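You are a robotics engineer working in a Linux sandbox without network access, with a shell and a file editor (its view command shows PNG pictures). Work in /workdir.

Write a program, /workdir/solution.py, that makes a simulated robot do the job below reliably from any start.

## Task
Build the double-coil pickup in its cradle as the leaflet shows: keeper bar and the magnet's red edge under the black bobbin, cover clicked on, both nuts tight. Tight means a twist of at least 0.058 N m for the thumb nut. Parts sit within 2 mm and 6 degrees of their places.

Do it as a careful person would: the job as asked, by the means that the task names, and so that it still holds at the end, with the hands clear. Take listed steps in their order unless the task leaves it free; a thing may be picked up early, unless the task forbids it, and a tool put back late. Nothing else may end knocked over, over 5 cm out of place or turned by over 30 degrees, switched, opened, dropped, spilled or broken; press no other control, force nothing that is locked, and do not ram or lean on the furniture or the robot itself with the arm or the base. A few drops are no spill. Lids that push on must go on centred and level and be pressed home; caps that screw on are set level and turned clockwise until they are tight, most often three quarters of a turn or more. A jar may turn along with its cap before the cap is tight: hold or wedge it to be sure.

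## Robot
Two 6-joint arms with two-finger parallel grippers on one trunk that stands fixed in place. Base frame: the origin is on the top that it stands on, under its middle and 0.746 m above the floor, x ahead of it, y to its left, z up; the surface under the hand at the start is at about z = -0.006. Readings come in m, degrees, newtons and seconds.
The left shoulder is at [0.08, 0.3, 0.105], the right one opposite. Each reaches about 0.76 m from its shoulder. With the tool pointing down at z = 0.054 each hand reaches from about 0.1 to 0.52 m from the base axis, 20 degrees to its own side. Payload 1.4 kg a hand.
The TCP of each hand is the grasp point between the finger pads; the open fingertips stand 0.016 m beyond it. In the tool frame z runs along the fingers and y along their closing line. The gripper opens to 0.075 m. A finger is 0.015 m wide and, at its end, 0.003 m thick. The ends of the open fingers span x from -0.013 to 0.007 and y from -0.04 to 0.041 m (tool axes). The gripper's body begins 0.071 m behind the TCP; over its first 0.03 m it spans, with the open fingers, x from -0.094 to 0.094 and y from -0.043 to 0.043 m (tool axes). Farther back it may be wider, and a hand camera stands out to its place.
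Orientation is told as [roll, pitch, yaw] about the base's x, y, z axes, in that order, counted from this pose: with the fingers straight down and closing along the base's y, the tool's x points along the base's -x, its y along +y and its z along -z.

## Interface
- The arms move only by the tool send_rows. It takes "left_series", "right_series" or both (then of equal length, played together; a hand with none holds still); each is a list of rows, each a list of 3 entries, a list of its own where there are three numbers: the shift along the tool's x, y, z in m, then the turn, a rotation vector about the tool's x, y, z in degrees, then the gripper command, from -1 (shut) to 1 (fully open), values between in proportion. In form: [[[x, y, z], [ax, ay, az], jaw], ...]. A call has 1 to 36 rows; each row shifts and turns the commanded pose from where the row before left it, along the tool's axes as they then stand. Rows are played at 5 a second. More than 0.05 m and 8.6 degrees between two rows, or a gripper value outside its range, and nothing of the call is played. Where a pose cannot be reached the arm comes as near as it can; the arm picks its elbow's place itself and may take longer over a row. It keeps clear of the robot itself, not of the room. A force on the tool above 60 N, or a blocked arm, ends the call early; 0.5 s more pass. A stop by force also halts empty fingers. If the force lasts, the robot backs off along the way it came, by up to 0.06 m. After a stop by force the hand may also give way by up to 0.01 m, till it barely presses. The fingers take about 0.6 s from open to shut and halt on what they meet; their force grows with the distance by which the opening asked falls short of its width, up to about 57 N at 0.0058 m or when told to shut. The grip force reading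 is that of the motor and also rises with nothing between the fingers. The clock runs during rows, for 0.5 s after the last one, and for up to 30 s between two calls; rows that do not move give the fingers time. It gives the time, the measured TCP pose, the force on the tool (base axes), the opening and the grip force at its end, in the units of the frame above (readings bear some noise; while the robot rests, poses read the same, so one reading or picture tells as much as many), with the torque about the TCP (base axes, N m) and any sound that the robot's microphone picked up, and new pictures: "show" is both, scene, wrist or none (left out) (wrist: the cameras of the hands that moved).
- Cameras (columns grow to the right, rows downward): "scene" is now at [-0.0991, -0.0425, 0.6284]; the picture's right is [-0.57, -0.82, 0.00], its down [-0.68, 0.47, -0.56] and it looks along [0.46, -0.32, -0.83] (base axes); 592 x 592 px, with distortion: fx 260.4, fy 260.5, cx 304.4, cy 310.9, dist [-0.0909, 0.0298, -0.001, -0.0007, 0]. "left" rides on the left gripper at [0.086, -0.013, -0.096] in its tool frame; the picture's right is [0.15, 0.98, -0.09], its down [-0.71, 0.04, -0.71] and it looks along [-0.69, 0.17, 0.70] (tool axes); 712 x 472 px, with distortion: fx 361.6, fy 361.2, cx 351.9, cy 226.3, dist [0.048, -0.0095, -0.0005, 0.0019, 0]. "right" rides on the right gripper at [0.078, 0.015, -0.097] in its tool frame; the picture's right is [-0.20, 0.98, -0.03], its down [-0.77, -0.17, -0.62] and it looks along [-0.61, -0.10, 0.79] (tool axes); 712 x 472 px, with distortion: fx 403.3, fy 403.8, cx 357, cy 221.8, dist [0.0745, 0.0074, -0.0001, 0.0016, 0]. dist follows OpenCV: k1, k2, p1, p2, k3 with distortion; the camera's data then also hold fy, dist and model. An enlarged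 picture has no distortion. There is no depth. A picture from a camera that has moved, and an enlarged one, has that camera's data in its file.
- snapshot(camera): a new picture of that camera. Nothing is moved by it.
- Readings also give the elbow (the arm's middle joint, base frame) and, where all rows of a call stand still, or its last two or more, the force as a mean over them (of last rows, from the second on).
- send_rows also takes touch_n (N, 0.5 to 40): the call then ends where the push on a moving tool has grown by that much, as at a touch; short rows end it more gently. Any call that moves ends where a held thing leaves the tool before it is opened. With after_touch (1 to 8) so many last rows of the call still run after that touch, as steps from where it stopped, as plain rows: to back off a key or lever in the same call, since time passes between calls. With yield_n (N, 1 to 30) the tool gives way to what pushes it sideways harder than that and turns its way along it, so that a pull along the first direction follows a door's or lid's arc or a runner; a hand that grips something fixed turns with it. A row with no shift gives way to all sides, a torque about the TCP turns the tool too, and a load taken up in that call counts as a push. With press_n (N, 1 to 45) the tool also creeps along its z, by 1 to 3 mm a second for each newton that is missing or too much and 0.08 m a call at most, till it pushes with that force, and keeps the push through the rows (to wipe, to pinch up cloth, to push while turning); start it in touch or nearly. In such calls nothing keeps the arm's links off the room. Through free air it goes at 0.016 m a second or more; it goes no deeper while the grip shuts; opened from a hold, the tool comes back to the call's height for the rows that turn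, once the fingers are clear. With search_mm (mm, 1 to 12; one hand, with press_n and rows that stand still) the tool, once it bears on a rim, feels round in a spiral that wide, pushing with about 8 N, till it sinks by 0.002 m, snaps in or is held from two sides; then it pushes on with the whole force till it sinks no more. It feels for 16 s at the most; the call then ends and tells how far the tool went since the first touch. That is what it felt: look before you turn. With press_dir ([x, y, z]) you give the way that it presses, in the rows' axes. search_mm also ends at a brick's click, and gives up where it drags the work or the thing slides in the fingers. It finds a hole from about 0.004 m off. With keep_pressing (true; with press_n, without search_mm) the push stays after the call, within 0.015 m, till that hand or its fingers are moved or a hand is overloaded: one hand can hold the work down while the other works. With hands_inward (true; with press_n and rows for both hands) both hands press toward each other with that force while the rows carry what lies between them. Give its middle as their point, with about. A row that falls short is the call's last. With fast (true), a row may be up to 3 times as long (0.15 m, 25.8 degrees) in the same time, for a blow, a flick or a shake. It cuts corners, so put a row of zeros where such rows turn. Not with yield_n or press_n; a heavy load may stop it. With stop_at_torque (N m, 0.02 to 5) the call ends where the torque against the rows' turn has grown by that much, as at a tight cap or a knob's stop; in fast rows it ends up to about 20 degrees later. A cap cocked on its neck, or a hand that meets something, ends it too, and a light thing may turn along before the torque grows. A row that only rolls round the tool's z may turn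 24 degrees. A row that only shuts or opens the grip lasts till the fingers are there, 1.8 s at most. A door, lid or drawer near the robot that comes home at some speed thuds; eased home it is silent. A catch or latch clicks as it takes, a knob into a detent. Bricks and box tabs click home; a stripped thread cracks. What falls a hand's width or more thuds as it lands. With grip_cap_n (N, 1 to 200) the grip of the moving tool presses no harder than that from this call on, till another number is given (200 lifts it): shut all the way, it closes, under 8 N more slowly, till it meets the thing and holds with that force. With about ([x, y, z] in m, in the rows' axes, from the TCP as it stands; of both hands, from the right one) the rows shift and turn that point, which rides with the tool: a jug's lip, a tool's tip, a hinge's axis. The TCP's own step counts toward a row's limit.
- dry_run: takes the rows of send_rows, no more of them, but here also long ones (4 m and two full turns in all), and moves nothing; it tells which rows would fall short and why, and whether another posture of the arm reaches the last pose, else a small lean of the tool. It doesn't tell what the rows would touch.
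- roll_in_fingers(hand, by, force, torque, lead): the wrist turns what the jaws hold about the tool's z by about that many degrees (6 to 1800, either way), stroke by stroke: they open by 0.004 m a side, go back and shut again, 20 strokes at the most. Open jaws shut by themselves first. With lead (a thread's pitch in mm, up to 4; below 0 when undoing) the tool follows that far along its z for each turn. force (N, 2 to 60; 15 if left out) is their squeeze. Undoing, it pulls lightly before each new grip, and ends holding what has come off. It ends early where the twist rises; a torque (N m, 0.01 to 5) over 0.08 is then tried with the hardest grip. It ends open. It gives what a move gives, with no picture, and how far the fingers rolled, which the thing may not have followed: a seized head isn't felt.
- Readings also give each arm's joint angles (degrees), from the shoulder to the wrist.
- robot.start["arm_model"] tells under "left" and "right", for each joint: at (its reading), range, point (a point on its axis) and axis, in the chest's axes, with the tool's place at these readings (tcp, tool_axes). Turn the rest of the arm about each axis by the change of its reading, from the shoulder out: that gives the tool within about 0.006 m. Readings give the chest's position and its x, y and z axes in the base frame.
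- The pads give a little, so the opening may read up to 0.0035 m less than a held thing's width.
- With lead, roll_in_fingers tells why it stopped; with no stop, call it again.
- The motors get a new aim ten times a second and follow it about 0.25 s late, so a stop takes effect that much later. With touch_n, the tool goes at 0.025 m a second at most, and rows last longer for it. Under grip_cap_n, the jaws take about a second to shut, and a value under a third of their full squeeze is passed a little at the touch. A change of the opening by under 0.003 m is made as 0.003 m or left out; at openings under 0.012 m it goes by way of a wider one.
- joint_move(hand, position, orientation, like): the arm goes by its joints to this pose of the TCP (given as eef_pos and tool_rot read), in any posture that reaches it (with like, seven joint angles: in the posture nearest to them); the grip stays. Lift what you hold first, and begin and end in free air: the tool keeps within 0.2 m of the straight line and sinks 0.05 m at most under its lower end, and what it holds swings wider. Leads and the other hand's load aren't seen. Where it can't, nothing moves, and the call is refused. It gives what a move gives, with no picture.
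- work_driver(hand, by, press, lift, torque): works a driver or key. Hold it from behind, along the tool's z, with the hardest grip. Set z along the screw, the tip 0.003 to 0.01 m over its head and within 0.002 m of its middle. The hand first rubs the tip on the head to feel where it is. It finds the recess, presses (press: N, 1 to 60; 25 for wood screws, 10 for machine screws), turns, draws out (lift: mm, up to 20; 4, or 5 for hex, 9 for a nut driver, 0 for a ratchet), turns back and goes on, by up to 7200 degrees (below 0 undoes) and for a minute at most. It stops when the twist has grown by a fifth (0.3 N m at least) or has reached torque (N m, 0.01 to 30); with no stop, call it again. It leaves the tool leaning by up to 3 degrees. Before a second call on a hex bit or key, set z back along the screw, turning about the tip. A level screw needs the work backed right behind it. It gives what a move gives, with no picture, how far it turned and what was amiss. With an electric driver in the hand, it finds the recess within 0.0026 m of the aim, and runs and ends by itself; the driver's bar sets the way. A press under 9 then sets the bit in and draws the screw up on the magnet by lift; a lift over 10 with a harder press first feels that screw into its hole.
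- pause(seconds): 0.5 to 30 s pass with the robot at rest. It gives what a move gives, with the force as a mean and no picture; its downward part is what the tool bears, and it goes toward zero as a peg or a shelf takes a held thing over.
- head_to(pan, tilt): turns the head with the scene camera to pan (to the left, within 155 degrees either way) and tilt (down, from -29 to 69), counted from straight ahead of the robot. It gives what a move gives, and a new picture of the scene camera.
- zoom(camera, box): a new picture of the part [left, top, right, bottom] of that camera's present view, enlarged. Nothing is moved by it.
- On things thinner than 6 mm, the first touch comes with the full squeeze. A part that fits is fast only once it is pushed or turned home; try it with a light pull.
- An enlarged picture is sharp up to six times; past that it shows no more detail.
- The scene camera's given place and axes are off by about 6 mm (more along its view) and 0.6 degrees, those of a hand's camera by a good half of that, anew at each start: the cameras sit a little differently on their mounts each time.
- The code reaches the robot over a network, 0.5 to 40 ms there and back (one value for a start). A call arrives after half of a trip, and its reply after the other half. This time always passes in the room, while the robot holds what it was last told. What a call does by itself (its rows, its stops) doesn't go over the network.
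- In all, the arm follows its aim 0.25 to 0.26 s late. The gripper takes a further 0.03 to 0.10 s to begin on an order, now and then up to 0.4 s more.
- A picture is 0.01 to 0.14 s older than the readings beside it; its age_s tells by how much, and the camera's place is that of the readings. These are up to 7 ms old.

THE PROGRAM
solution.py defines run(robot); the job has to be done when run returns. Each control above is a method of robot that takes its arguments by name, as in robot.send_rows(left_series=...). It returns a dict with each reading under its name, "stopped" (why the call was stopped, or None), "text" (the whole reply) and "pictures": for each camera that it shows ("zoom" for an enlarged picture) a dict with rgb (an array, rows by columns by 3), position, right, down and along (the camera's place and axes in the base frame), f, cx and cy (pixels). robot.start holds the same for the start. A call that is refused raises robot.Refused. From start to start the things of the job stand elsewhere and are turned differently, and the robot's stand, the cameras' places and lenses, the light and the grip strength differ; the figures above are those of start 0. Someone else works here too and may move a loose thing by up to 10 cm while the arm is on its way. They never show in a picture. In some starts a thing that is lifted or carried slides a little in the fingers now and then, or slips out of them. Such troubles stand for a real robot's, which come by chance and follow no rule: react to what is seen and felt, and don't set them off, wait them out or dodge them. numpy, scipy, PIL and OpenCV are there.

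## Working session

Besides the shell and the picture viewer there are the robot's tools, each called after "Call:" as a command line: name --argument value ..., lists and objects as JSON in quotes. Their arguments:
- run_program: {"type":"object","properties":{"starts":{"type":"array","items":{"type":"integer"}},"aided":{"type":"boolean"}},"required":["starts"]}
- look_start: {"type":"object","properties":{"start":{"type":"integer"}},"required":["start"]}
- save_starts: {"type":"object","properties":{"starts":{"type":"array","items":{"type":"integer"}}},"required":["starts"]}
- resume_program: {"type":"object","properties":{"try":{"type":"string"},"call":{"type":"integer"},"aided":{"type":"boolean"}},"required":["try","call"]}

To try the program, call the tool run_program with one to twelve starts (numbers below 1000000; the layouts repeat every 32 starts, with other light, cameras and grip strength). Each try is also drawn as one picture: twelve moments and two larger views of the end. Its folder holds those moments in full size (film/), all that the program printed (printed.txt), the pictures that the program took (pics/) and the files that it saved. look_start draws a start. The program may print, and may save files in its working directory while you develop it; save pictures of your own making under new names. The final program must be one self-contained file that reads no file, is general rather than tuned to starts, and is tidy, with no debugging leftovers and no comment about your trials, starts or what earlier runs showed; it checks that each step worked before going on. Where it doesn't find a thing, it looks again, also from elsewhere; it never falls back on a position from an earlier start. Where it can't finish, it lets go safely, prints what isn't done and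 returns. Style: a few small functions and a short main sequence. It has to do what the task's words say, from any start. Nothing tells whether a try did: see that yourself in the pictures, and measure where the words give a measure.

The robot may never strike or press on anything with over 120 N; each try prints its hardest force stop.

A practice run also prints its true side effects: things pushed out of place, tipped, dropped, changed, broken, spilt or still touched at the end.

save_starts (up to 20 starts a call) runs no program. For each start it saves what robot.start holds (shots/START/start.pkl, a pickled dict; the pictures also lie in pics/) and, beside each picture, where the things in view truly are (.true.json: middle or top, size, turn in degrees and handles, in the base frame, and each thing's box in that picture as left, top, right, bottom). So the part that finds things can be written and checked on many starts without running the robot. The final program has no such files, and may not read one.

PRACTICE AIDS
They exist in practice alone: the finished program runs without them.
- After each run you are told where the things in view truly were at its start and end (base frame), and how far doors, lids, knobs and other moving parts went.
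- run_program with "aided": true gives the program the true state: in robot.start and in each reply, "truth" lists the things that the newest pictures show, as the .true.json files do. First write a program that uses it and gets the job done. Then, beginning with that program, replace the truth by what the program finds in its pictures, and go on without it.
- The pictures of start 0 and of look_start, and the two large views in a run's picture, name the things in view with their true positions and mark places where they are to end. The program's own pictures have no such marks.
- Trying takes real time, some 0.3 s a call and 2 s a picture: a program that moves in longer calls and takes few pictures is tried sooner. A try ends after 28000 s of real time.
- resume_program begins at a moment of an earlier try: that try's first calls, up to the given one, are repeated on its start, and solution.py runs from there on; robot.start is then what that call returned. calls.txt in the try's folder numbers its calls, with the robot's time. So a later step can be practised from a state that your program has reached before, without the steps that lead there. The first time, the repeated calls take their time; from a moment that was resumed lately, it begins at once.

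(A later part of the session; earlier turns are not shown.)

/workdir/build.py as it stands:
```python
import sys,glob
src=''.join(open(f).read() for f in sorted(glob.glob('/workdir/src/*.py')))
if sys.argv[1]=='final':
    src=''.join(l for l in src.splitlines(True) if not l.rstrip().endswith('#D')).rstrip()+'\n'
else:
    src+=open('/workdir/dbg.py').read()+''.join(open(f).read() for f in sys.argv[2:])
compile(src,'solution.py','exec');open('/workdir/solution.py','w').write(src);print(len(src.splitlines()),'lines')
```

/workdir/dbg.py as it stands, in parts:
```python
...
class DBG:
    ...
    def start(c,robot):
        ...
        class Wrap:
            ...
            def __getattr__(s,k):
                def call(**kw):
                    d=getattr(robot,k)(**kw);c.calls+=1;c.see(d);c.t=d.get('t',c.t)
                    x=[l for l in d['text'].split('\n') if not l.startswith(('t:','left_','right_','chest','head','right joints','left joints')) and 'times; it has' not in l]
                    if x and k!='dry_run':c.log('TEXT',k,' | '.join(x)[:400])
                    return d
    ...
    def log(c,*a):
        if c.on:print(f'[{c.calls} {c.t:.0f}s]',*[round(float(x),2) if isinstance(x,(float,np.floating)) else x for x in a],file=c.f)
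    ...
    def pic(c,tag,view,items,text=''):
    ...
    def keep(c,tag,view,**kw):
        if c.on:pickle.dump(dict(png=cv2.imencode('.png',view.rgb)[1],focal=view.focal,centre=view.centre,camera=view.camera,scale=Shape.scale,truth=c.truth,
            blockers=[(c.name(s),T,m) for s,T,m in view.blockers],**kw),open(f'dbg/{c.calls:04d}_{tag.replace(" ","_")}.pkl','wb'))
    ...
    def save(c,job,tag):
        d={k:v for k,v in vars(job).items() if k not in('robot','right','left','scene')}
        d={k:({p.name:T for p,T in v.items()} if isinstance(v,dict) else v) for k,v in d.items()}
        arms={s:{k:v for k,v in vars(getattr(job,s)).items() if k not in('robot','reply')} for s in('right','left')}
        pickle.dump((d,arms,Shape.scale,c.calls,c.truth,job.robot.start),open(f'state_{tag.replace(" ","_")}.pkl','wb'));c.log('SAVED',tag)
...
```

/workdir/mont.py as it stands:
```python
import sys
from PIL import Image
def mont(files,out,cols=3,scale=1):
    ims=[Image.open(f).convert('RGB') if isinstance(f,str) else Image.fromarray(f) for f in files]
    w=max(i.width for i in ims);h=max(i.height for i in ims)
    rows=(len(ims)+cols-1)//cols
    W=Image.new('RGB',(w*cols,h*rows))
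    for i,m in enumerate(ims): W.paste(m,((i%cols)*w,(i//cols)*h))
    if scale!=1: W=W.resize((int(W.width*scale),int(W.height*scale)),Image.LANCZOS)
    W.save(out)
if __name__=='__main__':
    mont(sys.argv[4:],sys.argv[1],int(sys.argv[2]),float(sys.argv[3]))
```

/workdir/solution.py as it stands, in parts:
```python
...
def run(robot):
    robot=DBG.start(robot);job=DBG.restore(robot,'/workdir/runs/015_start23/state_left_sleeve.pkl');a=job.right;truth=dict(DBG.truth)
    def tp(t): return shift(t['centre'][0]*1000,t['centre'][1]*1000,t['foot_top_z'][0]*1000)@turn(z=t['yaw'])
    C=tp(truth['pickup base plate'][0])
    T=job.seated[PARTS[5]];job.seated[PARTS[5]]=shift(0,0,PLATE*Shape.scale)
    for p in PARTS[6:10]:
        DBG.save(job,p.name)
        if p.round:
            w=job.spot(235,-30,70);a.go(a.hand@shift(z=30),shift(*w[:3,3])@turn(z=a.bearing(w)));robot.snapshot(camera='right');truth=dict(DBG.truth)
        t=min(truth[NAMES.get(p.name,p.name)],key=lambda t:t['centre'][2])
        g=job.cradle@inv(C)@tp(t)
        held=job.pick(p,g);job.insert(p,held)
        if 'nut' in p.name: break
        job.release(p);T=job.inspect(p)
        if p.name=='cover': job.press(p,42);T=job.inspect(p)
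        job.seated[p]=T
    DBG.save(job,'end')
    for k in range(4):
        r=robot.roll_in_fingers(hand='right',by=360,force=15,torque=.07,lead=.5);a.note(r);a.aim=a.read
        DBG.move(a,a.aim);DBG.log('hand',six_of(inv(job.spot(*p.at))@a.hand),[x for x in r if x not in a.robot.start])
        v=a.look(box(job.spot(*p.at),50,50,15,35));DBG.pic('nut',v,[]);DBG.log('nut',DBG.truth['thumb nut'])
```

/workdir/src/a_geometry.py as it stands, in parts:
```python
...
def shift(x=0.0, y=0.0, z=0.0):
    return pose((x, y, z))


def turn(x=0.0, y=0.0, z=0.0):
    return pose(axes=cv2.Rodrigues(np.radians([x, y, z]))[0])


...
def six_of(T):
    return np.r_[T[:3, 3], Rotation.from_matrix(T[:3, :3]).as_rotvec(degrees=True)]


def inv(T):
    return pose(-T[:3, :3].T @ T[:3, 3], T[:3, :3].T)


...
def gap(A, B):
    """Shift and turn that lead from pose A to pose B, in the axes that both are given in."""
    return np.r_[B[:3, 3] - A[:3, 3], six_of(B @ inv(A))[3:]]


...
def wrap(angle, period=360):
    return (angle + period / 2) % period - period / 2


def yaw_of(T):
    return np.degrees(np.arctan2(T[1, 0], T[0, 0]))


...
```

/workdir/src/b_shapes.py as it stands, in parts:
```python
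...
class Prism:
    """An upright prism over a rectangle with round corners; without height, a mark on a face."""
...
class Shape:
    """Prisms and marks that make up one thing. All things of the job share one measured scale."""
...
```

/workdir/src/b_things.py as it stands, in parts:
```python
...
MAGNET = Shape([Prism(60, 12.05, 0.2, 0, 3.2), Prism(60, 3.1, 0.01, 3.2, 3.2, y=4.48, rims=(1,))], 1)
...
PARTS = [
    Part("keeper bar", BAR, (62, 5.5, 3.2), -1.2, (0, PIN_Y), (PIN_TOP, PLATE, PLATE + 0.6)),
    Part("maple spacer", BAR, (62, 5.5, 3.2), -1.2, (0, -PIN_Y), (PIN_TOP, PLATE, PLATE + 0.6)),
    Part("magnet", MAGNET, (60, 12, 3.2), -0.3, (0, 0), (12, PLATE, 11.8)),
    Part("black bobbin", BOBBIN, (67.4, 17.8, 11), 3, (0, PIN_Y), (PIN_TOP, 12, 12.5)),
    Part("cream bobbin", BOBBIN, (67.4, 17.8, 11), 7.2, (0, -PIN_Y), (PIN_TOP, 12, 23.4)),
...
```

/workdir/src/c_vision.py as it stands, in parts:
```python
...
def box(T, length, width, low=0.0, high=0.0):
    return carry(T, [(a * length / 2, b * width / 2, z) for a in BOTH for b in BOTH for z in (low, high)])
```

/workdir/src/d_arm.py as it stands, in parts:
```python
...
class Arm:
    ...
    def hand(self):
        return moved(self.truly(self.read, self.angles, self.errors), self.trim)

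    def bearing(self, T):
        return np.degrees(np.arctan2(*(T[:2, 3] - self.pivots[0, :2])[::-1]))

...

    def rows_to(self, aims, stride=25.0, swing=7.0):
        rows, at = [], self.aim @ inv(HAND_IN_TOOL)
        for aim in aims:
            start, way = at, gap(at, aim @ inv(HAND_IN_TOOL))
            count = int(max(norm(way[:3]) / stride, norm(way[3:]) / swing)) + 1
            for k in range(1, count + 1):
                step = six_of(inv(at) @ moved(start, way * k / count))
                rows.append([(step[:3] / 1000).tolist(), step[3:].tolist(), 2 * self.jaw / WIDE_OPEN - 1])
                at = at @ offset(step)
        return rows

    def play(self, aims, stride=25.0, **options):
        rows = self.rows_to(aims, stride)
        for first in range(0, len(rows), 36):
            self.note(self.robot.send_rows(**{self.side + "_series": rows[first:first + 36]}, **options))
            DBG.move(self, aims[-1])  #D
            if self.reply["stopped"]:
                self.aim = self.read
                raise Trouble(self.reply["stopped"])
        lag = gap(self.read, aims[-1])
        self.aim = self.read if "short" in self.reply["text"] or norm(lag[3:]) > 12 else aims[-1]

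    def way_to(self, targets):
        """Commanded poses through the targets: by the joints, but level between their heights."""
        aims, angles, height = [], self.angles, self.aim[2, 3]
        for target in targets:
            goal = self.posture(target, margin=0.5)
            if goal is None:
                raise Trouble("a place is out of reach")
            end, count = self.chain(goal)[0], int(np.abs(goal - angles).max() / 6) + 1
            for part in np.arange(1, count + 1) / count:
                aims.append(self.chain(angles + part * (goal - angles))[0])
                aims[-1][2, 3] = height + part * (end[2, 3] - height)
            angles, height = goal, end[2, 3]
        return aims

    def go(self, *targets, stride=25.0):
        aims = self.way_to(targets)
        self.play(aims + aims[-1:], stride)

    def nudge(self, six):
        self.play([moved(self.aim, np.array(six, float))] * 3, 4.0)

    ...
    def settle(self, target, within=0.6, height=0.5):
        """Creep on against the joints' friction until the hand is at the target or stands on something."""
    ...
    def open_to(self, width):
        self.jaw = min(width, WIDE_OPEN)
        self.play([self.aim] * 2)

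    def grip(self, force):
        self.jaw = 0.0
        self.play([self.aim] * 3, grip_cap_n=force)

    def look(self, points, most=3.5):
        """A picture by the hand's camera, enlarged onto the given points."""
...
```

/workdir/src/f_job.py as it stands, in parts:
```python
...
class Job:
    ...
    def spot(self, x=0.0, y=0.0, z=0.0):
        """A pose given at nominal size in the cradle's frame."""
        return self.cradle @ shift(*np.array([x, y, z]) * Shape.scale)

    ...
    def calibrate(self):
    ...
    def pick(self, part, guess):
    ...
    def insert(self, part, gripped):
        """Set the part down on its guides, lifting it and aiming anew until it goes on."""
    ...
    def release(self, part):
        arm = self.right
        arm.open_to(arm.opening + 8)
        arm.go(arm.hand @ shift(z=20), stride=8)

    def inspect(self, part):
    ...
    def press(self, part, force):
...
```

```bash
cd /workdir && ./L 23 'SUNK|INSP|gripped|measure|watch|SAVED' 150; ./L 23 'TEXT roll|\] hand|\] nut' 450
```

```text
[305 0s] SAVED left sleeve
[310 353s] measure left sleeve 0.85 [-0.72 -2.48 3.66 -0.28 0.07 0.04] z 0.66
[312 354s] measure left sleeve 0.81 [-0.56 -0.26 0.94 -0.2 0.01 0.02] z 1.6
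[324 367s] measure left sleeve 0.71 [-0.47 0.42 0. -0.03 -0.01 0.03] z 1.34
[333 378s] gripped 6.6 8.02 [0.21 -0.5 0.1 -0.03 0.02 0.27]
[336 384s] watch 0.69 held [0.2 -0.2 -7. 0. -0.1 0.] 0.51 738 trim [0.5 -0.6 -0.1] off [-2.3 -4.6 37. -0. -0.4 -90.5] F 0.2
[341 389s] watch 0.88 held [0.2 -0.2 -6.9 0.1 -0.2 0.] 0.5 675 trim [0.9 -0.1 0.1] off [0.8 0.1 30.5 0.1 0. -90.] F -0.4
[348 396s] watch 0.91 held [0.2 -0.2 -6.9 0.1 -0.2 0.] 0.5 652 trim [0.7 -0. 0.] off [-0.1 0.3 26.9 -0.2 -0.1 -89.9] F 0.2
[353 402s] SUNK left sleeve True pecks 2
[354 402s] watch 0.94 held [0.1 -0.2 -6.9 0.1 -0.1 0.] 0.46 616 trim [0.8 -0.2 0.1] off [-0.1 0.1 20.4 0. 0.1 -89.9] F 1.1
[358 405s] INSPECT left sleeve 0.86 [0.05 -0.17 0.23 -0.12 0.15 0.]
[358 405s] SAVED right sleeve
[363 413s] measure right sleeve 0.87 [-1.12 -2.47 3.52 -0.33 0.08 0.14] z 0.52
[365 414s] measure right sleeve 0.81 [-0.41 -1.15 0.99 -0.18 -0.01 0.03] z 1.52
[379 429s] measure right sleeve 0.63 [-0.49 0.79 0. 0.01 0.02 0.05] z 0.65
[382 433s] gripped 6.8 8.02 [-0.78 0.01 0.1 0.07 -0.06 -0.33]
[385 439s] watch 0.76 held [0.8 -0.2 -7. 0. 0. -0.] 0.51 797 trim [0.9 -0.1 -0.1] off [0.8 -2.5 36.4 0.1 -0.6 -90.8] F 0.9
[389 442s] watch 0.8 held [0.8 -0.2 -7. 0. 0. 0.] 0.51 765 trim [1.2 -0.6 -0.2] off [-0.3 -0.5 30.1 0.1 0.2 -90.3] F 1.1
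[400 454s] watch 0.93 held [0.8 -0.2 -7. 0.1 0. -0.] 0.48 739 trim [1.1 0.1 -0.2] off [0.4 -0.1 25.6 -0. -0. -89.9] F 0.9
[403 457s] SUNK right sleeve True pecks 2
[404 457s] watch 0.89 held [0.8 -0.2 -7. 0.1 0.1 0.] 0.44 709 trim [1.7 0.1 -0.3] off [-0.1 0.3 20.1 0.1 0. -89.9] F -0.5
[408 461s] INSPECT right sleeve 0.78 [0.15 -0.09 0.23 0.09 0. -0.]
[408 461s] SAVED mounting ring
[411 467s] measure mounting ring 0.86 [-0.07 -2.81 2.66 0.03 -0.25 -0.65] z -0.33
[413 469s] measure mounting ring 0.85 [0.34 -0.53 -0.01 -0. -0.07 -0.09] z -0.35
[417 474s] gripped 49.4 50.13 [0.5 -0.22 -0.11 -0.12 0.32 -0.46]
[421 484s] watch 0.86 held [-0.7 -0.2 1.6 -0. -0.5 0.4] 0.7 64 trim [0.6 -0.8 -0.] off [-1.7 -2.9 36.3 -0.2 -0.5 -0.] F 1.5
[426 489s] watch 0.86 held [-0.7 -0.2 1.7 0. -0.6 0.4] 0.72 64 trim [0.8 -0.4 0.] off [0.1 0.2 30.7 0.3 -0.2 0.1] F -1.1
[432 495s] watch 0.89 held [-0.7 -0.2 1.7 0.1 -0.6 0.4] 0.7 60 trim [0.8 -0.4 0.] off [0.1 -1.2 29.6 -0.2 0. -0.1] F 5.3
[447 511s] watch 0.89 held [-0.8 -0.2 1.7 0.1 -0.5 0.4] 0.68 50 trim [0.7 -0.4 0.] off [0.1 -0.2 26.7 -0.1 -0. -0.] F 0.2
[460 525s] SUNK mounting ring True pecks 3
[461 525s] watch 0.85 held [-0.7 -0.2 1.8 -0. -0.6 0.3] 0.34 439 trim [-2.3 2.3 0.1] off [2.1 3.5 17.1 -0.1 0.1 -0.3] F 5.2
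[465 529s] INSPECT mounting ring 0.89 [-1.83 0.73 0.19 -0.52 -0.02 -0.06]
[465 529s] SAVED left nut
[470 539s] measure left nut 0.57 [0.24 -3.44 1.27 0.02 0.02 -0.04] z -1.72
[472 541s] measure left nut 0.42 [-0.49 0.1 0.34 -0. -0. 0.] z -1.38
[485 555s] measure left nut 0.42 [-0.27 -0.63 -0. 0. 0.02 0.] z 0.34
[488 559s] gripped 11.3 12.03 [-0.86 -0.77 0.53 0.15 0.16 -0.21]
[491 565s] watch 0.7 held [0.7 -0.2 -5. 0. 0.1 0.] 0.44 728 trim [1.8 1. -0.1] off [0.4 -3.1 38.2 0.5 -0. -90.4] F 0.9
[495 569s] watch 0.67 held [0.8 -0.2 -5. 0.1 0.1 0.] 0.44 676 trim [1.9 1.1 -0.1] off [-0. -0.5 30.1 0.3 0.3 -90.1] F 0.1
[501 575s] watch 0.7 held [0.8 -0.2 -5. 0.1 0.1 0.] 0.47 779 trim [-0.3 1. -0.1] off [-0.3 2.5 28.9 -0.2 -0.2 -89.9] F 4.1
[517 592s] watch 0.73 held [0.8 -0.2 -5. 0.1 0.1 0.] 0.43 651 trim [1.9 1.9 -0.2] off [1.4 -1.5 26.1 0.3 0.1 -89.6] F 2.5
[531 607s] watch 0.69 held [0.8 -0.2 -5. 0. 0.1 0.] 0.44 786 trim [-0.3 1.4 -0.1] off [-0.5 1.5 28.7 -0.3 -0.1 -90.3] F 5.7
[546 623s] watch 0.64 held [0.8 -0.2 -5. 0. 0.1 0.] 0.39 655 trim [2.1 2. -0.3] off [1.7 -1.5 25.1 -0. -0.3 -90.] F 0.1
[562 640s] watch 0.44 held [0.8 -0.1 -5. 0. -0.2 0.] 0.3 790 trim [-0.7 1.8 -0.2] off [-0.7 -0.4 28. -0.8 -1. -89.9] F 4.5
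[585 665s] watch 0.41 held [0.7 -0.1 -5. 0. -0.1 0.] 0.35 674 trim [0.7 2.5 0.1] off [1.9 -2.2 28.2 -0.3 -0.4 -90.8] F 4.3
[608 689s] watch 0.5 held [0.6 -0.2 -5. 0. -0.2 0.] 0.21 665 trim [0.9 0.7 0.6] off [-1.8 -0.2 29. -0.3 -0.6 -90.2] F 5.2
[629 711s] watch 0.51 held [0.5 -0.2 -5. 0.1 -0.1 0.] 0.27 665 trim [1.4 1.4 -0.1] off [1.1 -1.7 28.3 -0.1 -0.1 -89.7] F 4.5
[641 724s] watch 0.54 held [0.6 -0.2 -5. 0. -0.2 0.] 0.31 753 trim [-0.5 3.4 -0.2] off [2.1 3. 28. 0. -0.3 -91.1] F 4.9
[661 745s] watch 0.51 held [0.4 -0.2 -5. 0. -0.3 0.] 0.2 687 trim [0.6 1.8 0.] off [-1.4 -2.1 28.6 -0.2 -0.3 -88.5] F 4.2
[684 770s] watch 0.51 held [0.4 -0.2 -5. 0.1 -0.2 0.] 0.33 760 trim [-3. 2.8 -0.3] off [1.5 2.8 28.3 -0.1 -0.2 -90.8] F 4.7
[704 791s] watch 0.54 held [0.4 -0.2 -5. 0. -0.4 0.] 0.21 690 trim [1. 0.7 0.2] off [-1.2 -3.4 27.2 -0.2 -0.3 -90.1] F 0.9
[720 808s] watch 0.51 held [0.4 -0.2 -5. 0. -0.3 0.] 0.18 662 trim [0.1 3.2 -0.] off [2.3 -0.3 28.5 -0.1 -0. -89.5] F 4.6
[746 835s] watch 0.54 held [0.4 -0.2 -5. 0. -0.2 0.] 0.17 743 trim [-2.2 1.9 -0.2] off [-0.9 1.6 28.1 -0.1 -0.4 -90.3] F 5.7
[767 858s] watch 0.56 held [0.4 -0.2 -5. 0.1 -0.3 0.] 0.24 699 trim [0. 1.3 0.] off [-1.3 -3. 29.6 -0.5 -0.5 -89.8] F 4.8
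[790 882s] watch 0.54 held [0.3 -0.1 -5.1 0. -0.2 0.] 0.33 650 trim [-0.3 2.9 -0.2] off [2.3 -0.4 26.1 0.1 -0.1 -89.3] F -1.5
[807 900s] watch 0.5 held [0.2 -0.1 -5.1 0. -0.3 0.] 0.16 671 trim [-0.1 3. -0.] off [0.6 -0.1 28.8 -0.4 -0.6 -90.9] F 6.0
[823 917s] watch 0.62 held [0.2 -0.1 -5.1 0. -0.3 0.] 0.27 663 trim [-1. 2.7 -0.3] off [-0.5 0. 26.7 0.1 -0.1 -89.4] F 0.8
[826 921s] SUNK left nut False pecks 19
[827 921s] watch 0.47 held [0.3 -0.1 -5.1 0. -0.1 0.] 0.32 657 trim [-0. 2.2 0.2] off [-0.1 -0.9 25. 0.3 -0.1 -89.9] F 6.1
[827 921s] SAVED end
[828 988s] TEXT roll_in_fingers fingers rolled: 92.0 | strokes: 4
[828 988s] hand [1.53 -0.66 23.89 -0.06 -1.83 -26.19] ['left_mean force', 'right_mean force', 'fingers rolled', 'strokes']
[829 988s] nut [{'name': 'thumb nut', 'centre': [0.267, -0.284, 0.047], 'size': [0.012, 0.012, 0.01], 'yaw': -59.0, 'tilt': 0, 'foot_top_z': [0.042, 0.052]}, {'name': 'thumb nut', 'centre': [0.287, -0.574, 0.019], 'size': [0.012, 0.012, 0.01], 'yaw': -99.0, 'tilt': 0, 'foot_top_z': [0.014, 0.024]}]
[830 1058s] TEXT roll_in_fingers fingers rolled: 0.0 | strokes: 2 | stopped: the twist at the wrist rose to the torque asked for
[830 1058s] hand [1.59 0.67 13.6 1.57 -1.11 -26.39] ['left_mean force', 'right_mean force', 'fingers rolled', 'strokes']
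[831 1058s] nut [{'name': 'thumb nut', 'centre': [0.267, -0.283, 0.047], 'size': [0.012, 0.012, 0.01], 'yaw': -52.0, 'tilt': 0, 'foot_top_z': [0.042, 0.052]}, {'name': 'thumb nut', 'centre': [0.287, -0.574, 0.019], 'size': [0.012, 0.012, 0.01], 'yaw': -99.0, 'tilt': 0, 'foot_top_z': [0.014, 0.024]}]
[832 1111s] TEXT roll_in_fingers fingers rolled: 0.0 | strokes: 2 | stopped: the twist at the wrist rose to the torque asked for
[832 1111s] hand [2.42 1.84 13.8 1.2 -0.95 -26.99] ['left_mean force', 'right_mean force', 'fingers rolled', 'strokes']
[833 1111s] nut [{'name': 'thumb nut', 'centre': [0.267, -0.283, 0.047], 'size': [0.012, 0.012, 0.01], 'yaw': -52.0, 'tilt': 0, 'foot_top_z': [0.042, 0.052]}, {'name': 'thumb nut', 'centre': [0.287, -0.574, 0.019], 'size': [0.012, 0.012, 0.01], 'yaw': -99.0, 'tilt': 0, 'foot_top_z': [0.014, 0.024]}]
[834 1169s] TEXT roll_in_fingers fingers rolled: 0.0 | strokes: 2 | stopped: the twist at the wrist rose to the torque asked for
[834 1169s] hand [4.2 1.49 15.05 1.41 -0.28 -27.91] ['left_mean force', 'right_mean force', 'fingers rolled', 'strokes']
[835 1169s] nut [{'name': 'thumb nut', 'centre': [0.267, -0.284, 0.047], 'size': [0.012, 0.012, 0.01], 'yaw': -52.0, 'tilt': 0, 'foot_top_z': [0.042, 0.052]}, {'name': 'thumb nut', 'centre': [0.287, -0.574, 0.019], 'size': [0.012, 0.012, 0.01], 'yaw': -99.0, 'tilt': 0, 'foot_top_z': [0.014, 0.024]}]
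```

```bash
cd /workdir
python3 - <<'E'
p='src/f_job.py';s=open(p).read()
s=s.rstrip()+'''

    def stroke(self, part, start, end):
        """Turn the gripped nut about its screw, bearing lightly down on it. Gives the twist at the end."""
        arm = self.right
        height = arm.hand[2, 3]
        arm.go(*self.arc(part, start, end, height - 3))
        DBG.log('stroke', arm.reply['right_ft_torque'], arm.reply['right_contact_force'], gap(arm.aim, arm.read)[5], six_of(inv(self.spot(*part.at)) @ arm.hand)[:3], arm.opening, arm.reply['right_finger_force'])  #D
        arm.nudge([0, 0, 3, 0, 0, 0])

    def arc(self, part, start, end, height):
        axis = shift(*self.spot(*part.at)[:2, 3], height)
        yaws = self.right.bearing(axis) + np.linspace(start, end, int(abs(end - start) / 5.8) + 2)
        return [axis @ turn(z=yaw) for yaw in yaws]


'''
open(p,'w').write(s)
p='src/d_arm.py';s=open(p).read()
s=s.replace("self.play(aims + aims[-1:], stride)","self.play(aims + aims[-1:] * 2, stride)")
open(p,'w').write(s)
E
cat > e.py <<'E'
NAMES={'keeper bar':'steel keeper bar','magnet':'bar magnet','cover':'pickup cover','left sleeve':'height sleeve','right sleeve':'height sleeve','left nut':'thumb nut','right nut':'thumb nut'}
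def run(robot):
    robot=DBG.start(robot);job=Job(robot);a=job.right
    def at(arm,az,r,z): return shift(*arm.pivots[0,:2])@turn(z=az)@shift(r,0,z)
    a.go(at(a,-100,280,110));robot.head_to(pan=-25,tilt=58);truth=dict(DBG.truth)
    def tp(t): return shift(t['centre'][0]*1000,t['centre'][1]*1000,t['foot_top_z'][0]*1000)@turn(z=t['yaw'])
    C=job.cradle=tp(truth['pickup base plate'][0]);DBG.log('true scale',truth['humbucker work board'][0]['size'][0]/.56*100)
    job.calibrate()
    for p in PARTS:
        DBG.save(job,p.name)
        if p.round:
            w=job.spot(235,-30,70);a.go(a.hand@shift(z=30),shift(*w[:3,3])@turn(z=a.bearing(w)));robot.snapshot(camera='right');truth=dict(DBG.truth)
        t=min(truth[NAMES.get(p.name,p.name)],key=lambda t:t['centre'][2])
        g=job.cradle@inv(C)@tp(t)
        if p.name=='magnet':g=g@turn(z=180*(abs(wrap(yaw_of(g)-a.bearing(g)))>90));MAGNET.rims=Shape([Prism(60,12.05,.2,0,3.2)],1).rims
        held=job.pick(p,g);job.insert(p,held)
        if 'nut' in p.name:
            job.stroke(p,0,-100)
            for k,F in enumerate([8]*14+[12,12,16,16,25,25,40,57] if 'left' in p.name else [8]*14):
                z=job.spot(z=27)[2,3];a.open_to(22);a.go(*job.arc(p,-100,100,z+1.5))
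                v=a.look(box(job.spot(*p.at),50,50,15,35));DBG.pic('nut',v,[]);DBG.log('nut',F,[(t['foot_top_z'],t['yaw'],t['tilt']) for t in DBG.truth['thumb nut']+DBG.truth['pickup base plate']])
                a.settle(job.arc(p,100,100,z)[0],.8,.8);a.grip(F);job.stroke(p,100,-100)
        job.release(p);T=job.inspect(p)
        if p.name=='cover': job.press(p,42);T=job.inspect(p)
        job.seated[p]=shift(*six_of(T)[:2]*(p.name!='cover'),p.seat*Shape.scale)@turn(z=yaw_of(T))
    a.go(a.hand@shift(z=40))
E
python3 build.py dev e.py
```

```text
898 lines
```

Call:
run_program --starts '[23,9]' --aided true

```text
start 23: the program crashed; ended at 867 s after 589 calls; force stops 0; side effects: hb cover is still touched; picture: runs/017_start23/film.png
truly, at the start (base frame, m): maple spacer middle [0.225, -0.188, 0.015], turned -85.0 degrees; steel keeper bar middle [0.278, -0.199, 0.015], turned 77.0 degrees; bar magnet middle [0.333, -0.207, 0.015], turned 83.0 degrees; black bobbin middle [0.205, -0.071, 0.013], turned -137.0 degrees; cream bobbin middle [0.352, -0.102, 0.013], turned 48.0 degrees; mounting ring middle [0.198, -0.462, 0.016], turned -87.0 degrees; pickup cover middle [0.31, -0.385, 0.015], turned 59.0 degrees; alloy jig middle [0.352, 0.257, 0.017], turned -99.0 degrees; control plate work board middle [0.352, 0.257, 0.007], turned -99.0 degrees; double-coil pickup leaflet middle [0.532, -0.335, 0.125], turned -90.0 degrees; green tone pot middle [0.321, 0.409, 0.03], turned -99.0 degrees; pickup base plate middle [0.26, -0.325, 0.031], turned -99.0 degrees; humbucker work board middle [0.26, -0.325, 0.008], turned -99.0 degrees; brass control plate middle [0.435, 0.451, 0.016], turned -99.0 degrees; blue volume pot middle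 [0.329, 0.462, 0.03], turned -99.0 degrees; control plate leaflet middle [0.603, 0.218, 0.125], turned -99.0 degrees
truly, at the end (base frame, m): black bobbin middle [0.269, -0.326, 0.034], turned -98.0 degrees; cream bobbin middle [0.25, -0.323, 0.034], turned 82.0 degrees; mounting ring middle [0.259, -0.325, 0.036], turned 81.0 degrees; height sleeve middle [0.266, -0.283, 0.026], turned -39.0 degrees; pickup cover middle [0.26, -0.325, 0.034], turned 82.0 degrees; thumb nut middle [0.266, -0.283, 0.043], turned 111.0 degrees; pickup base plate middle [0.26, -0.325, 0.031], turned -99.0 degrees; humbucker work board middle [0.26, -0.325, 0.008], turned -99.0 degrees; alloy jig middle [0.352, 0.257, 0.017], turned -99.0 degrees; control plate work board middle [0.352, 0.257, 0.007], turned -99.0 degrees; green tone pot middle [0.321, 0.409, 0.03], turned -99.0 degrees; brass control plate middle [0.435, 0.451, 0.016], turned -99.0 degrees; blue volume pot middle [0.329, 0.462, 0.03], turned -99.0 degrees; control plate leaflet middle [0.603, 0.218, 0.125], turned -99.0 degrees; large ring nut middle [0.284, 0.122, 0.018], turned -99.0 degrees; black dome knob middle [0.366, 0.078, 0.024], turned -99.0 degrees
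Traceback (most recent call last):
  File "solution.py", line 894, in run
    a.settle(job.arc(p,100,100,z)[0],.8,.8);a.grip(F);job.stroke(p,100,-100)
                                                      ~~~~~~~~~~^^^^^^^^^^^^
  File "solution.py", line 804, in stroke
    arm.go(*self.arc(part, start, end, height - 3))
    ~~~~~~^^^^^^^^^^^^^^^^^^^^^^^^^^^^^^^^^^^^^^^^^
  File "solution.py", line 564, in go
    self.play(aims + aims[-1:] * 2, stride)
    ~~~~~~~~~^^^^^^^^^^^^^^^^^^^^^^^^^^^^^^
  File "solution.py", line 544, in play
    raise Trouble(self.reply["stopped"])
<run_path>.Trouble: stopped in row 35 (right hand): the held thing left the tool; the commanded pose is now the measured one

start 9: the program crashed; ended at 315 s after 253 calls; force stops 0; side effects: hb cover is still touched; picture: runs/017_start9/film.png
truly, at the start (base frame, m): maple spacer middle [0.221, -0.193, 0.02], turned 83.0 degrees; steel keeper bar middle [0.278, -0.201, 0.02], turned 89.0 degrees; bar magnet middle [0.331, -0.213, 0.02], turned -114.0 degrees; black bobbin middle [0.223, -0.086, 0.017], turned 76.0 degrees; cream bobbin middle [0.342, -0.052, 0.017], turned 81.0 degrees; mounting ring middle [0.191, -0.471, 0.021], turned -114.0 degrees; pickup cover middle [0.375, -0.359, 0.013], turned -99.0 degrees; alloy jig middle [0.355, 0.25, 0.021], turned -99.0 degrees; control plate work board middle [0.355, 0.25, 0.011], turned -99.0 degrees; green tone pot middle [0.323, 0.405, 0.034], turned -99.0 degrees; pickup base plate middle [0.261, -0.332, 0.036], turned -99.0 degrees; humbucker work board middle [0.261, -0.332, 0.012], turned -99.0 degrees; brass control plate middle [0.44, 0.448, 0.02], turned -99.0 degrees; double-coil pickup leaflet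 middle [0.51, -0.453, 0.12], turned -97.0 degrees; blue volume pot middle [0.332, 0.459, 0.034], turned -99.0 degrees; control plate leaflet middle [0.605, 0.21, 0.12], turned -99.0 degrees
truly, at the end (base frame, m): black bobbin middle [0.272, -0.335, 0.039], turned 81.0 degrees; cream bobbin middle [0.252, -0.332, 0.039], turned 81.0 degrees; mounting ring middle [0.191, -0.471, 0.021], turned -114.0 degrees; pickup cover middle [0.395, -0.364, 0.018], turned -99.0 degrees; alloy jig middle [0.355, 0.25, 0.021], turned -99.0 degrees; control plate work board middle [0.355, 0.25, 0.011], turned -99.0 degrees; pickup base plate middle [0.262, -0.333, 0.036], turned -99.0 degrees; humbucker work board middle [0.262, -0.332, 0.012], turned -99.0 degrees; double-coil pickup leaflet middle [0.51, -0.453, 0.12], turned -97.0 degrees; green tone pot middle [0.323, 0.405, 0.034], turned -99.0 degrees; brass control plate middle [0.44, 0.448, 0.02], turned -99.0 degrees; blue volume pot middle [0.332, 0.459, 0.034], turned -99.0 degrees; control plate leaflet middle [0.605, 0.21, 0.12], turned -99.0 degrees; large ring nut middle [0.285, 0.113, 0.022], turned -99.0 degrees; black dome knob middle [0.368, 0.068, 0.028], turned -99.0 degrees; small black ring nut middle [0.276, 0.059, 0.022], turned -99.0 degrees
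Traceback (most recent call last):
  File "solution.py", line 888, in run
    held=job.pick(p,g);job.insert(p,held)
  File "solution.py", line 719, in pick
    arm.grip(25)
    ~~~~~~~~^^^^
  File "solution.py", line 599, in grip
    self.play([self.aim] * 3, grip_cap_n=force)
    ~~~~~~~~~^^^^^^^^^^^^^^^^^^^^^^^^^^^^^^^^^^
  File "solution.py", line 544, in play
    raise Trouble(self.reply["stopped"])
<run_path>.Trouble: stopped in row 1 (right hand): the held thing left the tool; the commanded pose is now the measured one
```

```bash
cd /workdir; ./L 23 'true|TEXT send|SUNK|INSP' 150; ./L 23 measure | awk '{printf "%s %s  ",$4,$NF}'; ./L 23 sight | tail -1;  ./L 9 'true|TEXT send|SUNK|INSP' 150; ./L 9 measure | awk '{printf "%s %s  ",$4,$NF}'; ./L 9 sight | tail -1
```

```text
[2 9s] true scale 100.18
[74 99s] SUNK keeper bar True pecks 4
[79 103s] INSPECT keeper bar 0.86 [-0.18 0.34 0.5 -0.42 -0.19 -0.01]
[105 134s] SUNK maple spacer True pecks 2
[110 138s] INSPECT maple spacer 0.98 [-0.15 0.44 -0.08 2.11 0.51 -0.01]
[139 171s] SUNK magnet True pecks 2
[144 175s] INSPECT magnet 0.94 [-0.87 -0.19 0.8 1.95 -0.36 -0.05]
[167 205s] SUNK black bobbin True pecks 2
[172 209s] INSPECT black bobbin 0.92 [-0.42 0.55 0.2 0.12 0.03 0.08]
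[206 250s] SUNK cream bobbin True pecks 2
[211 254s] INSPECT cream bobbin 0.82 [-0.02 0.66 0.98 0.45 -0.11 -0.42]
[247 295s] SUNK cover False pecks 2
[252 300s] INSPECT cover 0.86 [0.63 -0.11 2.36 -1.04 -0.34 -0.06]
[264 316s] TEXT send_rows heard: snap
[274 329s] INSPECT cover 0.79 [0.44 -0.07 0.9 -0.11 -0.57 0.18]
[318 384s] SUNK left sleeve True pecks 2
[323 388s] INSPECT left sleeve 0.82 [0.12 0.22 0.37 -0.25 0.15 -0.]
[374 448s] SUNK right sleeve True pecks 2
[379 453s] INSPECT right sleeve 0.69 [0.14 -0.38 -0.19 0.26 -0.14 -0.]
[411 497s] SUNK mounting ring True pecks 2
[416 501s] INSPECT mounting ring 0.86 [0.61 -0.28 0.32 -0.03 0.04 -0.03]
[453 550s] SUNK left nut False pecks 2
[589 867s] TEXT send_rows stopped in row 35 (right hand): the held thing left the tool; the commanded pose is now the measured one
keeper -2.37  keeper -2.19  maple -2.13  maple -1.96  magnet -2.44  magnet -2.05  black -9.05  black -8.96  cream -8.57  cream -8.41  cover -9.73  cover -8.7  left -0.89  left -0.43  left -1.36  right -0.94  right -0.42  right -1.55  mounting -1.8  mounting -1.62  left -2.32  left -2.05  left -1.34  send_rows one  [34 55s] sight 0.83 cost 15.23 scale 1.0029 [256.09 -323.8 15.94 -0. -0. -99.21] [-0. 0.25 0.61 0.22 0.5 3.4 0.32 0.02 1.94 0.86 0.58 -0.05 0.05 0.15 0.53 -0.02 -0.08 -1.03]
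[2 9s] true scale 102.68
[57 83s] SUNK keeper bar True pecks 2
[62 87s] INSPECT keeper bar 0.83 [0.17 -0.32 0.05 -0.51 0.2 -0.05]
[85 114s] SUNK maple spacer True pecks 2
[90 118s] INSPECT maple spacer 0.98 [0.14 0.17 -0.13 1.27 0.74 -0.14]
[134 167s] SUNK magnet True pecks 3
[139 172s] INSPECT magnet 0.71 [-0.74 -0.42 0.66 0.62 -0.46 -0.11]
[176 218s] SUNK black bobbin True pecks 2
[181 222s] INSPECT black bobbin 0.86 [0.15 -0.04 -0.11 -0.05 0.08 0.6]
[227 280s] SUNK cream bobbin True pecks 2
[232 285s] INSPECT cream bobbin 0.91 [0.54 -0.42 0.66 -1.01 -0.02 0.21]
[253 315s] TEXT send_rows stopped in row 1 (right hand): the held thing left the tool; the commanded pose is now the measured one
keeper -3.23  keeper -2.84  maple -2.33  maple -2.22  magnet -3.31  magnet -2.75  black -9.9  black -10.03  cream -9.93  cream -9.65  cover -26.26  cover -24.12  send_rows one  [29 50s] sight 0.8 cost 17.11 scale 1.0240 [259.71 -332.24 17.6 -0. -0. -98.55] [0. -0.19 1.35 -1.11 -0.84 -2.97 0.68 0.01 2.57 1.48 0.76 -0.1 -0.16 0.05 0.18 0.02 -0.24 -0.97]
```

```bash
cd /workdir && ./L 23 'stroke|\] nut' 150 | cut -d' ' -f3- | sed 's/0\.0\([0-9][0-9]\)/\1/g' | paste - - | cut -c1-210; cd runs/017_start23/dbg; python3 /workdir/mont.py /workdir/tmp/a.png 3 0.7 $(ls *_nut.jpg | sed -n '1p;12p;$p') 0274_inspect.jpg $(ls *work.jpg | tail -1) $(ls ../../017_start9/dbg/*measure.jpg | tail -1)
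```

```text
stroke [-0.02, 0.01, 0.02] [1.4, 0.5, 1.7] 0.17 [1.08 0.22 30.85] 11.2 24.2	nut 8 [([42, 52], -53.0, 0), ([14, 24], -99.0, 0), ([17, 46], -99.0, 0)]
stroke [0.01, -0.03, 0.05] [0.7, -0.7, 2.7] -0.03 [-0.65 0.67 26.36] 11.4 7.5	nut 8 [([41, 51], 122.0, 0), ([14, 24], -99.0, 0), ([17, 46], -100.0, 0)]
stroke [0.01, -0.11, 0.07] [1.3, -0.9, 2.1] -0.03 [0.64 0.75 26.86] 11.8 11.2	nut 8 [([41, 51], -78.0, 0), ([14, 24], -99.0, 0), ([17, 46], -100.0, 0)]
stroke [-0.04, -0.04, 0.06] [0.6, -1.4, 2.7] 0.28 [0.48 0.97 26.17] 11.2 18.4	nut 8 [([41, 51], 87.0, 0), ([14, 24], -99.0, 0), ([17, 46], -100.0, 0)]
stroke [-0.05, -0.02, 0.03] [0.9, 0.4, 1.8] 0.17 [1.62 0.65 26.07] 11.8 10.9	nut 8 [([41, 51], -112.0, 0), ([14, 24], -99.0, 0), ([17, 46], -100.0, 0)]
stroke [0.05, 0.0, 0.05] [0.5, -0.8, 1.8] -0.12 [1.3 0.14 26.06] 11.4 8.3	nut 8 [([0.04, 0.05], 50.0, 0), ([14, 24], -99.0, 0), ([17, 46], -99.0, 0)]
stroke [-0.05, -0.03, 0.01] [0.8, 0.0, 2.3] -0.13 [1.3 0.78 26.36] 11.4 17.6	nut 8 [([0.04, 0.05], -152.0, 0), ([14, 24], -99.0, 0), ([17, 46], -100.0, 0)]
stroke [-0.09, 0.06, -0.01] [1.0, -0.6, 3.3] 0.38 [1.11 0.75 26.67] 11.2 18.4	nut 8 [([0.04, 0.05], 14.0, 0), ([14, 24], -99.0, 0), ([17, 46], -100.0, 0)]
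stroke [-0.03, -0.06, 0.04] [-1.4, 0.4, 1.9] -0.02 [1.05 0.77 26.27] 11.8 11.2	nut 8 [([39, 49], 176.0, 0), ([14, 24], -99.0, 0), ([17, 46], -100.0, 0)]
stroke [0.03, 0.03, 0.05] [2.0, 0.9, 2.0] -0.13 [0.86 0.6 26.66] 11.2 19.2	nut 8 [([39, 49], -22.0, 0), ([14, 24], -99.0, 0), ([17, 46], -100.0, 0)]
stroke [0.0, -0.06, 0.02] [1.3, -0.3, 1.1] 0.28 [1.26 0.81 26.07] 11.7 11.1	nut 8 [([39, 49], 139.0, 0), ([14, 24], -99.0, 0), ([17, 46], -100.0, 0)]
stroke [-0.03, -0.09, 0.03] [1.0, 0.1, 2.0] 0.17 [1.41 0.75 26.27] 11.4 8.9	nut 8 [([39, 49], -58.0, 0), ([14, 24], -99.0, 0), ([17, 46], -100.0, 0)]
stroke [0.07, 0.07, 0.05] [1.3, 0.4, 0.4] 0.17 [2.16 0.91 26.07] 11.4 9.7	nut 8 [([38, 48], 124.0, 0), ([14, 24], -99.0, 0), ([17, 46], -100.0, 0)]
```

View /workdir/tmp/a.png

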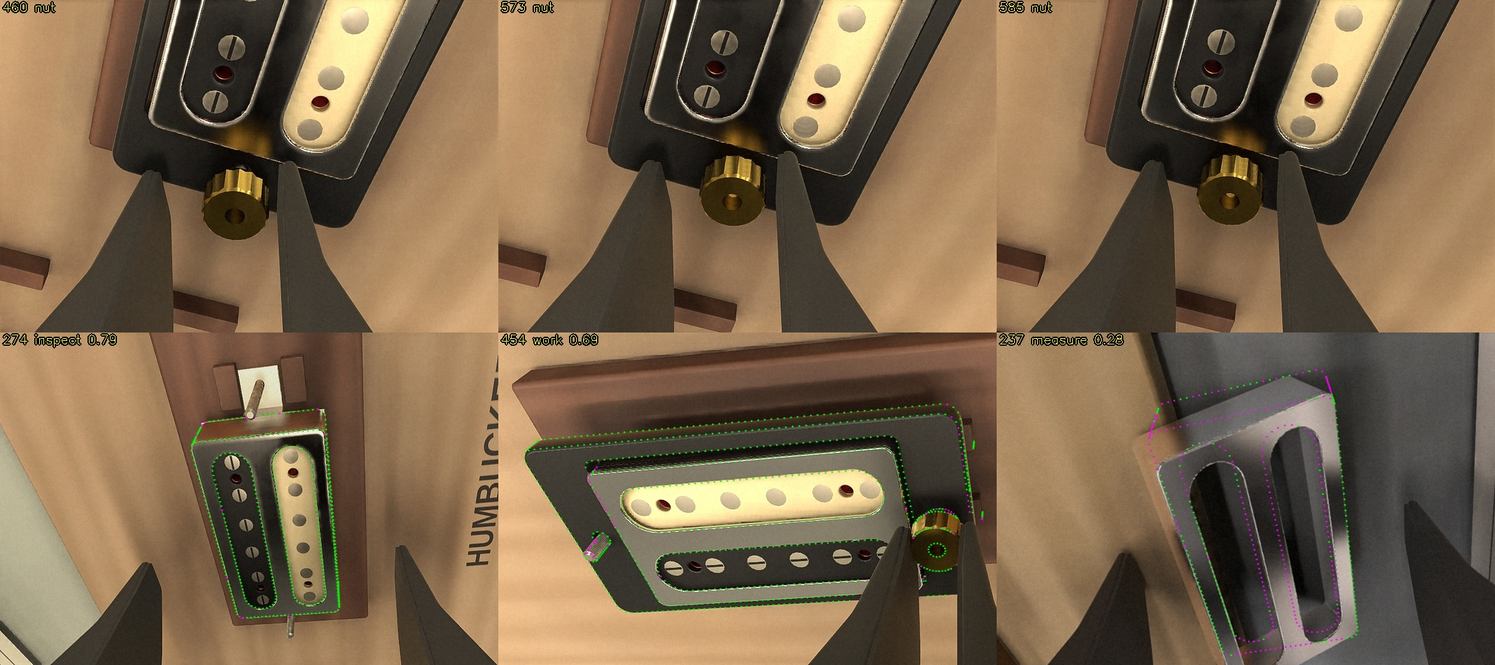

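```bash
cd /workdir
python3 - <<'E'
p='src/d_arm.py';s=open(p).read()
s=s.replace("def rows_to(self, aims, stride=25.0, swing=7.0):","def rows_to(self, aims, stride, swing):")
s=s.replace("rows = self.rows_to(aims, stride)","rows = self.rows_to(aims, stride, 25.0 if options.get(\"fast\") else 8.4)")
s=s.replace("def way_to(self, targets):","def way_to(self, targets, pace):").replace(".max() / 6) + 1",".max() / pace) + 1")
s=s.replace('''    def go(self, *targets, stride=25.0):
        aims = self.way_to(targets)
        self.play(aims + aims[-1:] * 2, stride)''','''    def go(self, *targets, stride=40.0, **options):
        aims = self.way_to(targets, 24.0 if options.get("fast") else 8.0)
        self.play(aims + aims[-1:], stride, **options)''')
open(p,'w').write(s)
p='src/f_job.py';s=open(p).read()
s=s[:s.index('    def stroke(')]+'''    def stroke(self, part, start, end, torque, pace=15):
        """Turn the gripped nut about its screw, bearing lightly down on it."""
        arm = self.right
        height = arm.hand[2, 3]
        try:
            arm.go(*self.arc(part, start, end, height - 2, pace)[1:], fast=pace > 8, stop_at_torque=torque)
        except Trouble:
            pass
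        DBG.log('stroke', bool(arm.reply["stopped"]), wrap(yaw_of(arm.hand) - arm.bearing(arm.hand)), arm.reply['right_ft_torque'][2], arm.reply['right_contact_force'], six_of(inv(self.spot(*part.at)) @ arm.hand)[:3].round(1), arm.reply['right_finger_force'])  #D
        return bool(arm.reply["stopped"])

    def arc(self, part, start, end, height, pace):
        axis = shift(*self.spot(*part.at)[:2, 3], height)
        yaws = self.right.bearing(axis) + np.linspace(start, end, int(abs(end - start) / pace) + 2)
        return [axis @ turn(z=yaw) for yaw in yaws]


'''
open(p,'w').write(s)
s=open('dbg.py').read()
s=s.replace("d=getattr(robot,k)(**kw);","t0=time.time();d=getattr(robot,k)(**kw);c.spent[k]=c.spent.get(k,0)+time.time()-t0;").replace("f=None;","spent={};f=None;")
open('dbg.py','w').write(s)
s=open('e.py').read()
s=s.replace("for p in PARTS:","for p in PARTS[6:10]:")
a=s.index("            job.stroke(p,0,-100)");b=s.index("        job.release(p)")
s=s[:a]+'''            def again(F,y0,y):
                z=job.spot(z=26)[2,3];a.open_to(22);a.go(*job.arc(p,wrap(yaw_of(a.hand)-a.bearing(a.hand)),y,z+1,20),fast=True)
                v=a.look(box(job.spot(*p.at),30,30,15,35),6);DBG.pic('nut',v,[]);DBG.keep('nut',v,cradle=job.cradle);DBG.log('nut',F,[(t['foot_top_z'][0],t['yaw']) for t in DBG.truth['thumb nut'][:1]+DBG.truth['pickup base plate']])
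                a.settle(job.arc(p,y,y,z,9)[0],1.2,1.2);a.grip(F)
            job.stroke(p,0,-100,.08);stops=0
            for k in range(15):
                again(20,-100,100);stops+=job.stroke(p,100,-100,.08) and k>9
                if stops:break
            for F,tq in((20,.08),(20,.12),(20,.2),(30,.2),(30,.3),(45,.45),(57,1)):
                again(F,0,20);job.stroke(p,20,-20,tq,4)
            again(20,0,0)
'''+s[b:]+"    DBG.log('spent',DBG.spent,time.time()-DBG.t0)\n"
open('e.py','w').write(s)
E
python3 build.py dev e.py
```

```text
908 lines
```

Call:
run_program --starts '[23,9]' --aided true

```text
start 23: the program ran to its end; ended at 543 s after 385 calls; force stops 0; side effects: none; picture: runs/018_start23/film.png
truly, at the start (base frame, m): maple spacer middle [0.225, -0.188, 0.015], turned -85.0 degrees; steel keeper bar middle [0.278, -0.199, 0.015], turned 77.0 degrees; bar magnet middle [0.333, -0.207, 0.015], turned 83.0 degrees; black bobbin middle [0.205, -0.071, 0.013], turned -137.0 degrees; cream bobbin middle [0.352, -0.102, 0.013], turned 48.0 degrees; mounting ring middle [0.198, -0.462, 0.016], turned -87.0 degrees; pickup cover middle [0.31, -0.385, 0.015], turned 59.0 degrees; alloy jig middle [0.352, 0.257, 0.017], turned -99.0 degrees; control plate work board middle [0.352, 0.257, 0.007], turned -99.0 degrees; double-coil pickup leaflet middle [0.532, -0.335, 0.125], turned -90.0 degrees; green tone pot middle [0.321, 0.409, 0.03], turned -99.0 degrees; pickup base plate middle [0.26, -0.325, 0.031], turned -99.0 degrees; humbucker work board middle [0.26, -0.325, 0.008], turned -99.0 degrees; brass control plate middle [0.435, 0.451, 0.016], turned -99.0 degrees; blue volume pot middle [0.329, 0.462, 0.03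], turned -99.0 degrees; control plate leaflet middle [0.603, 0.218, 0.125], turned -99.0 degrees
truly, at the end (base frame, m): maple spacer middle [0.225, -0.188, 0.015], turned -85.0 degrees; steel keeper bar middle [0.278, -0.199, 0.015], turned 77.0 degrees; bar magnet middle [0.333, -0.207, 0.015], turned 83.0 degrees; black bobbin middle [0.205, -0.071, 0.013], turned -137.0 degrees; cream bobbin middle [0.352, -0.102, 0.013], turned 48.0 degrees; mounting ring middle [0.26, -0.326, 0.036], turned 80.0 degrees; height sleeve middle [0.252, -0.368, 0.026], turned -44.0 degrees; pickup cover middle [0.31, -0.385, 0.015], turned 59.0 degrees; thumb nut middle [0.267, -0.284, 0.043], turned -61.0 degrees; thumb nut middle [0.288, -0.573, 0.019], turned -99.0 degrees; pickup base plate middle [0.26, -0.326, 0.031], turned -100.0 degrees; humbucker work board middle [0.26, -0.325, 0.008], turned -99.0 degrees; alloy jig middle [0.352, 0.257, 0.017], turned -99.0 degrees; control plate work board middle [0.352, 0.257, 0.007], turned -99.0 degrees; green tone pot middle [0.321, 0.409, 0.03], turned -99.0 degrees; brass control plate middle [0.435, 0.451, 0.016], turned -99.0 degrees

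start 9: the program ran to its end; ended at 471 s after 350 calls; force stops 0; side effects: none; picture: runs/018_start9/film.png
truly, at the start (base frame, m): maple spacer middle [0.221, -0.193, 0.02], turned 83.0 degrees; steel keeper bar middle [0.278, -0.201, 0.02], turned 89.0 degrees; bar magnet middle [0.331, -0.213, 0.02], turned -114.0 degrees; black bobbin middle [0.223, -0.086, 0.017], turned 76.0 degrees; cream bobbin middle [0.342, -0.052, 0.017], turned 81.0 degrees; mounting ring middle [0.191, -0.471, 0.021], turned -114.0 degrees; pickup cover middle [0.375, -0.359, 0.013], turned -99.0 degrees; alloy jig middle [0.355, 0.25, 0.021], turned -99.0 degrees; control plate work board middle [0.355, 0.25, 0.011], turned -99.0 degrees; green tone pot middle [0.323, 0.405, 0.034], turned -99.0 degrees; pickup base plate middle [0.261, -0.332, 0.036], turned -99.0 degrees; humbucker work board middle [0.261, -0.332, 0.012], turned -99.0 degrees; brass control plate middle [0.44, 0.448, 0.02], turned -99.0 degrees; double-coil pickup leaflet middle [0.51, -0.453, 0.12], turned -97.0 degrees; blue volume pot middle [0.332, 0.459, 0.034], turned -99.0 degrees; control plate leaflet middle [0.605, 0.21, 0.12], turned -99.0 degrees
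truly, at the end (base frame, m): maple spacer middle [0.221, -0.192, 0.02], turned 83.0 degrees; steel keeper bar middle [0.278, -0.201, 0.02], turned 89.0 degrees; bar magnet middle [0.331, -0.212, 0.02], turned -114.0 degrees; black bobbin middle [0.223, -0.086, 0.017], turned 76.0 degrees; cream bobbin middle [0.342, -0.052, 0.017], turned 81.0 degrees; mounting ring middle [0.261, -0.331, 0.041], turned 80.0 degrees; height sleeve middle [0.269, -0.289, 0.03], turned -40.0 degrees; height sleeve middle [0.254, -0.374, 0.03], turned -46.0 degrees; pickup cover middle [0.375, -0.359, 0.013], turned -99.0 degrees; thumb nut middle [0.269, -0.288, 0.048], turned -169.0 degrees; thumb nut middle [0.289, -0.586, 0.023], turned -116.0 degrees; pickup base plate middle [0.261, -0.331, 0.036], turned -100.0 degrees; alloy jig middle [0.355, 0.25, 0.021], turned -99.0 degrees; humbucker work board middle [0.261, -0.332, 0.012], turned -99.0 degrees; control plate work board middle [0.355, 0.25, 0.011], turned -99.0 degrees; green tone pot middle [0.323, 0.405, 0.034], turned -99.0 degrees
```

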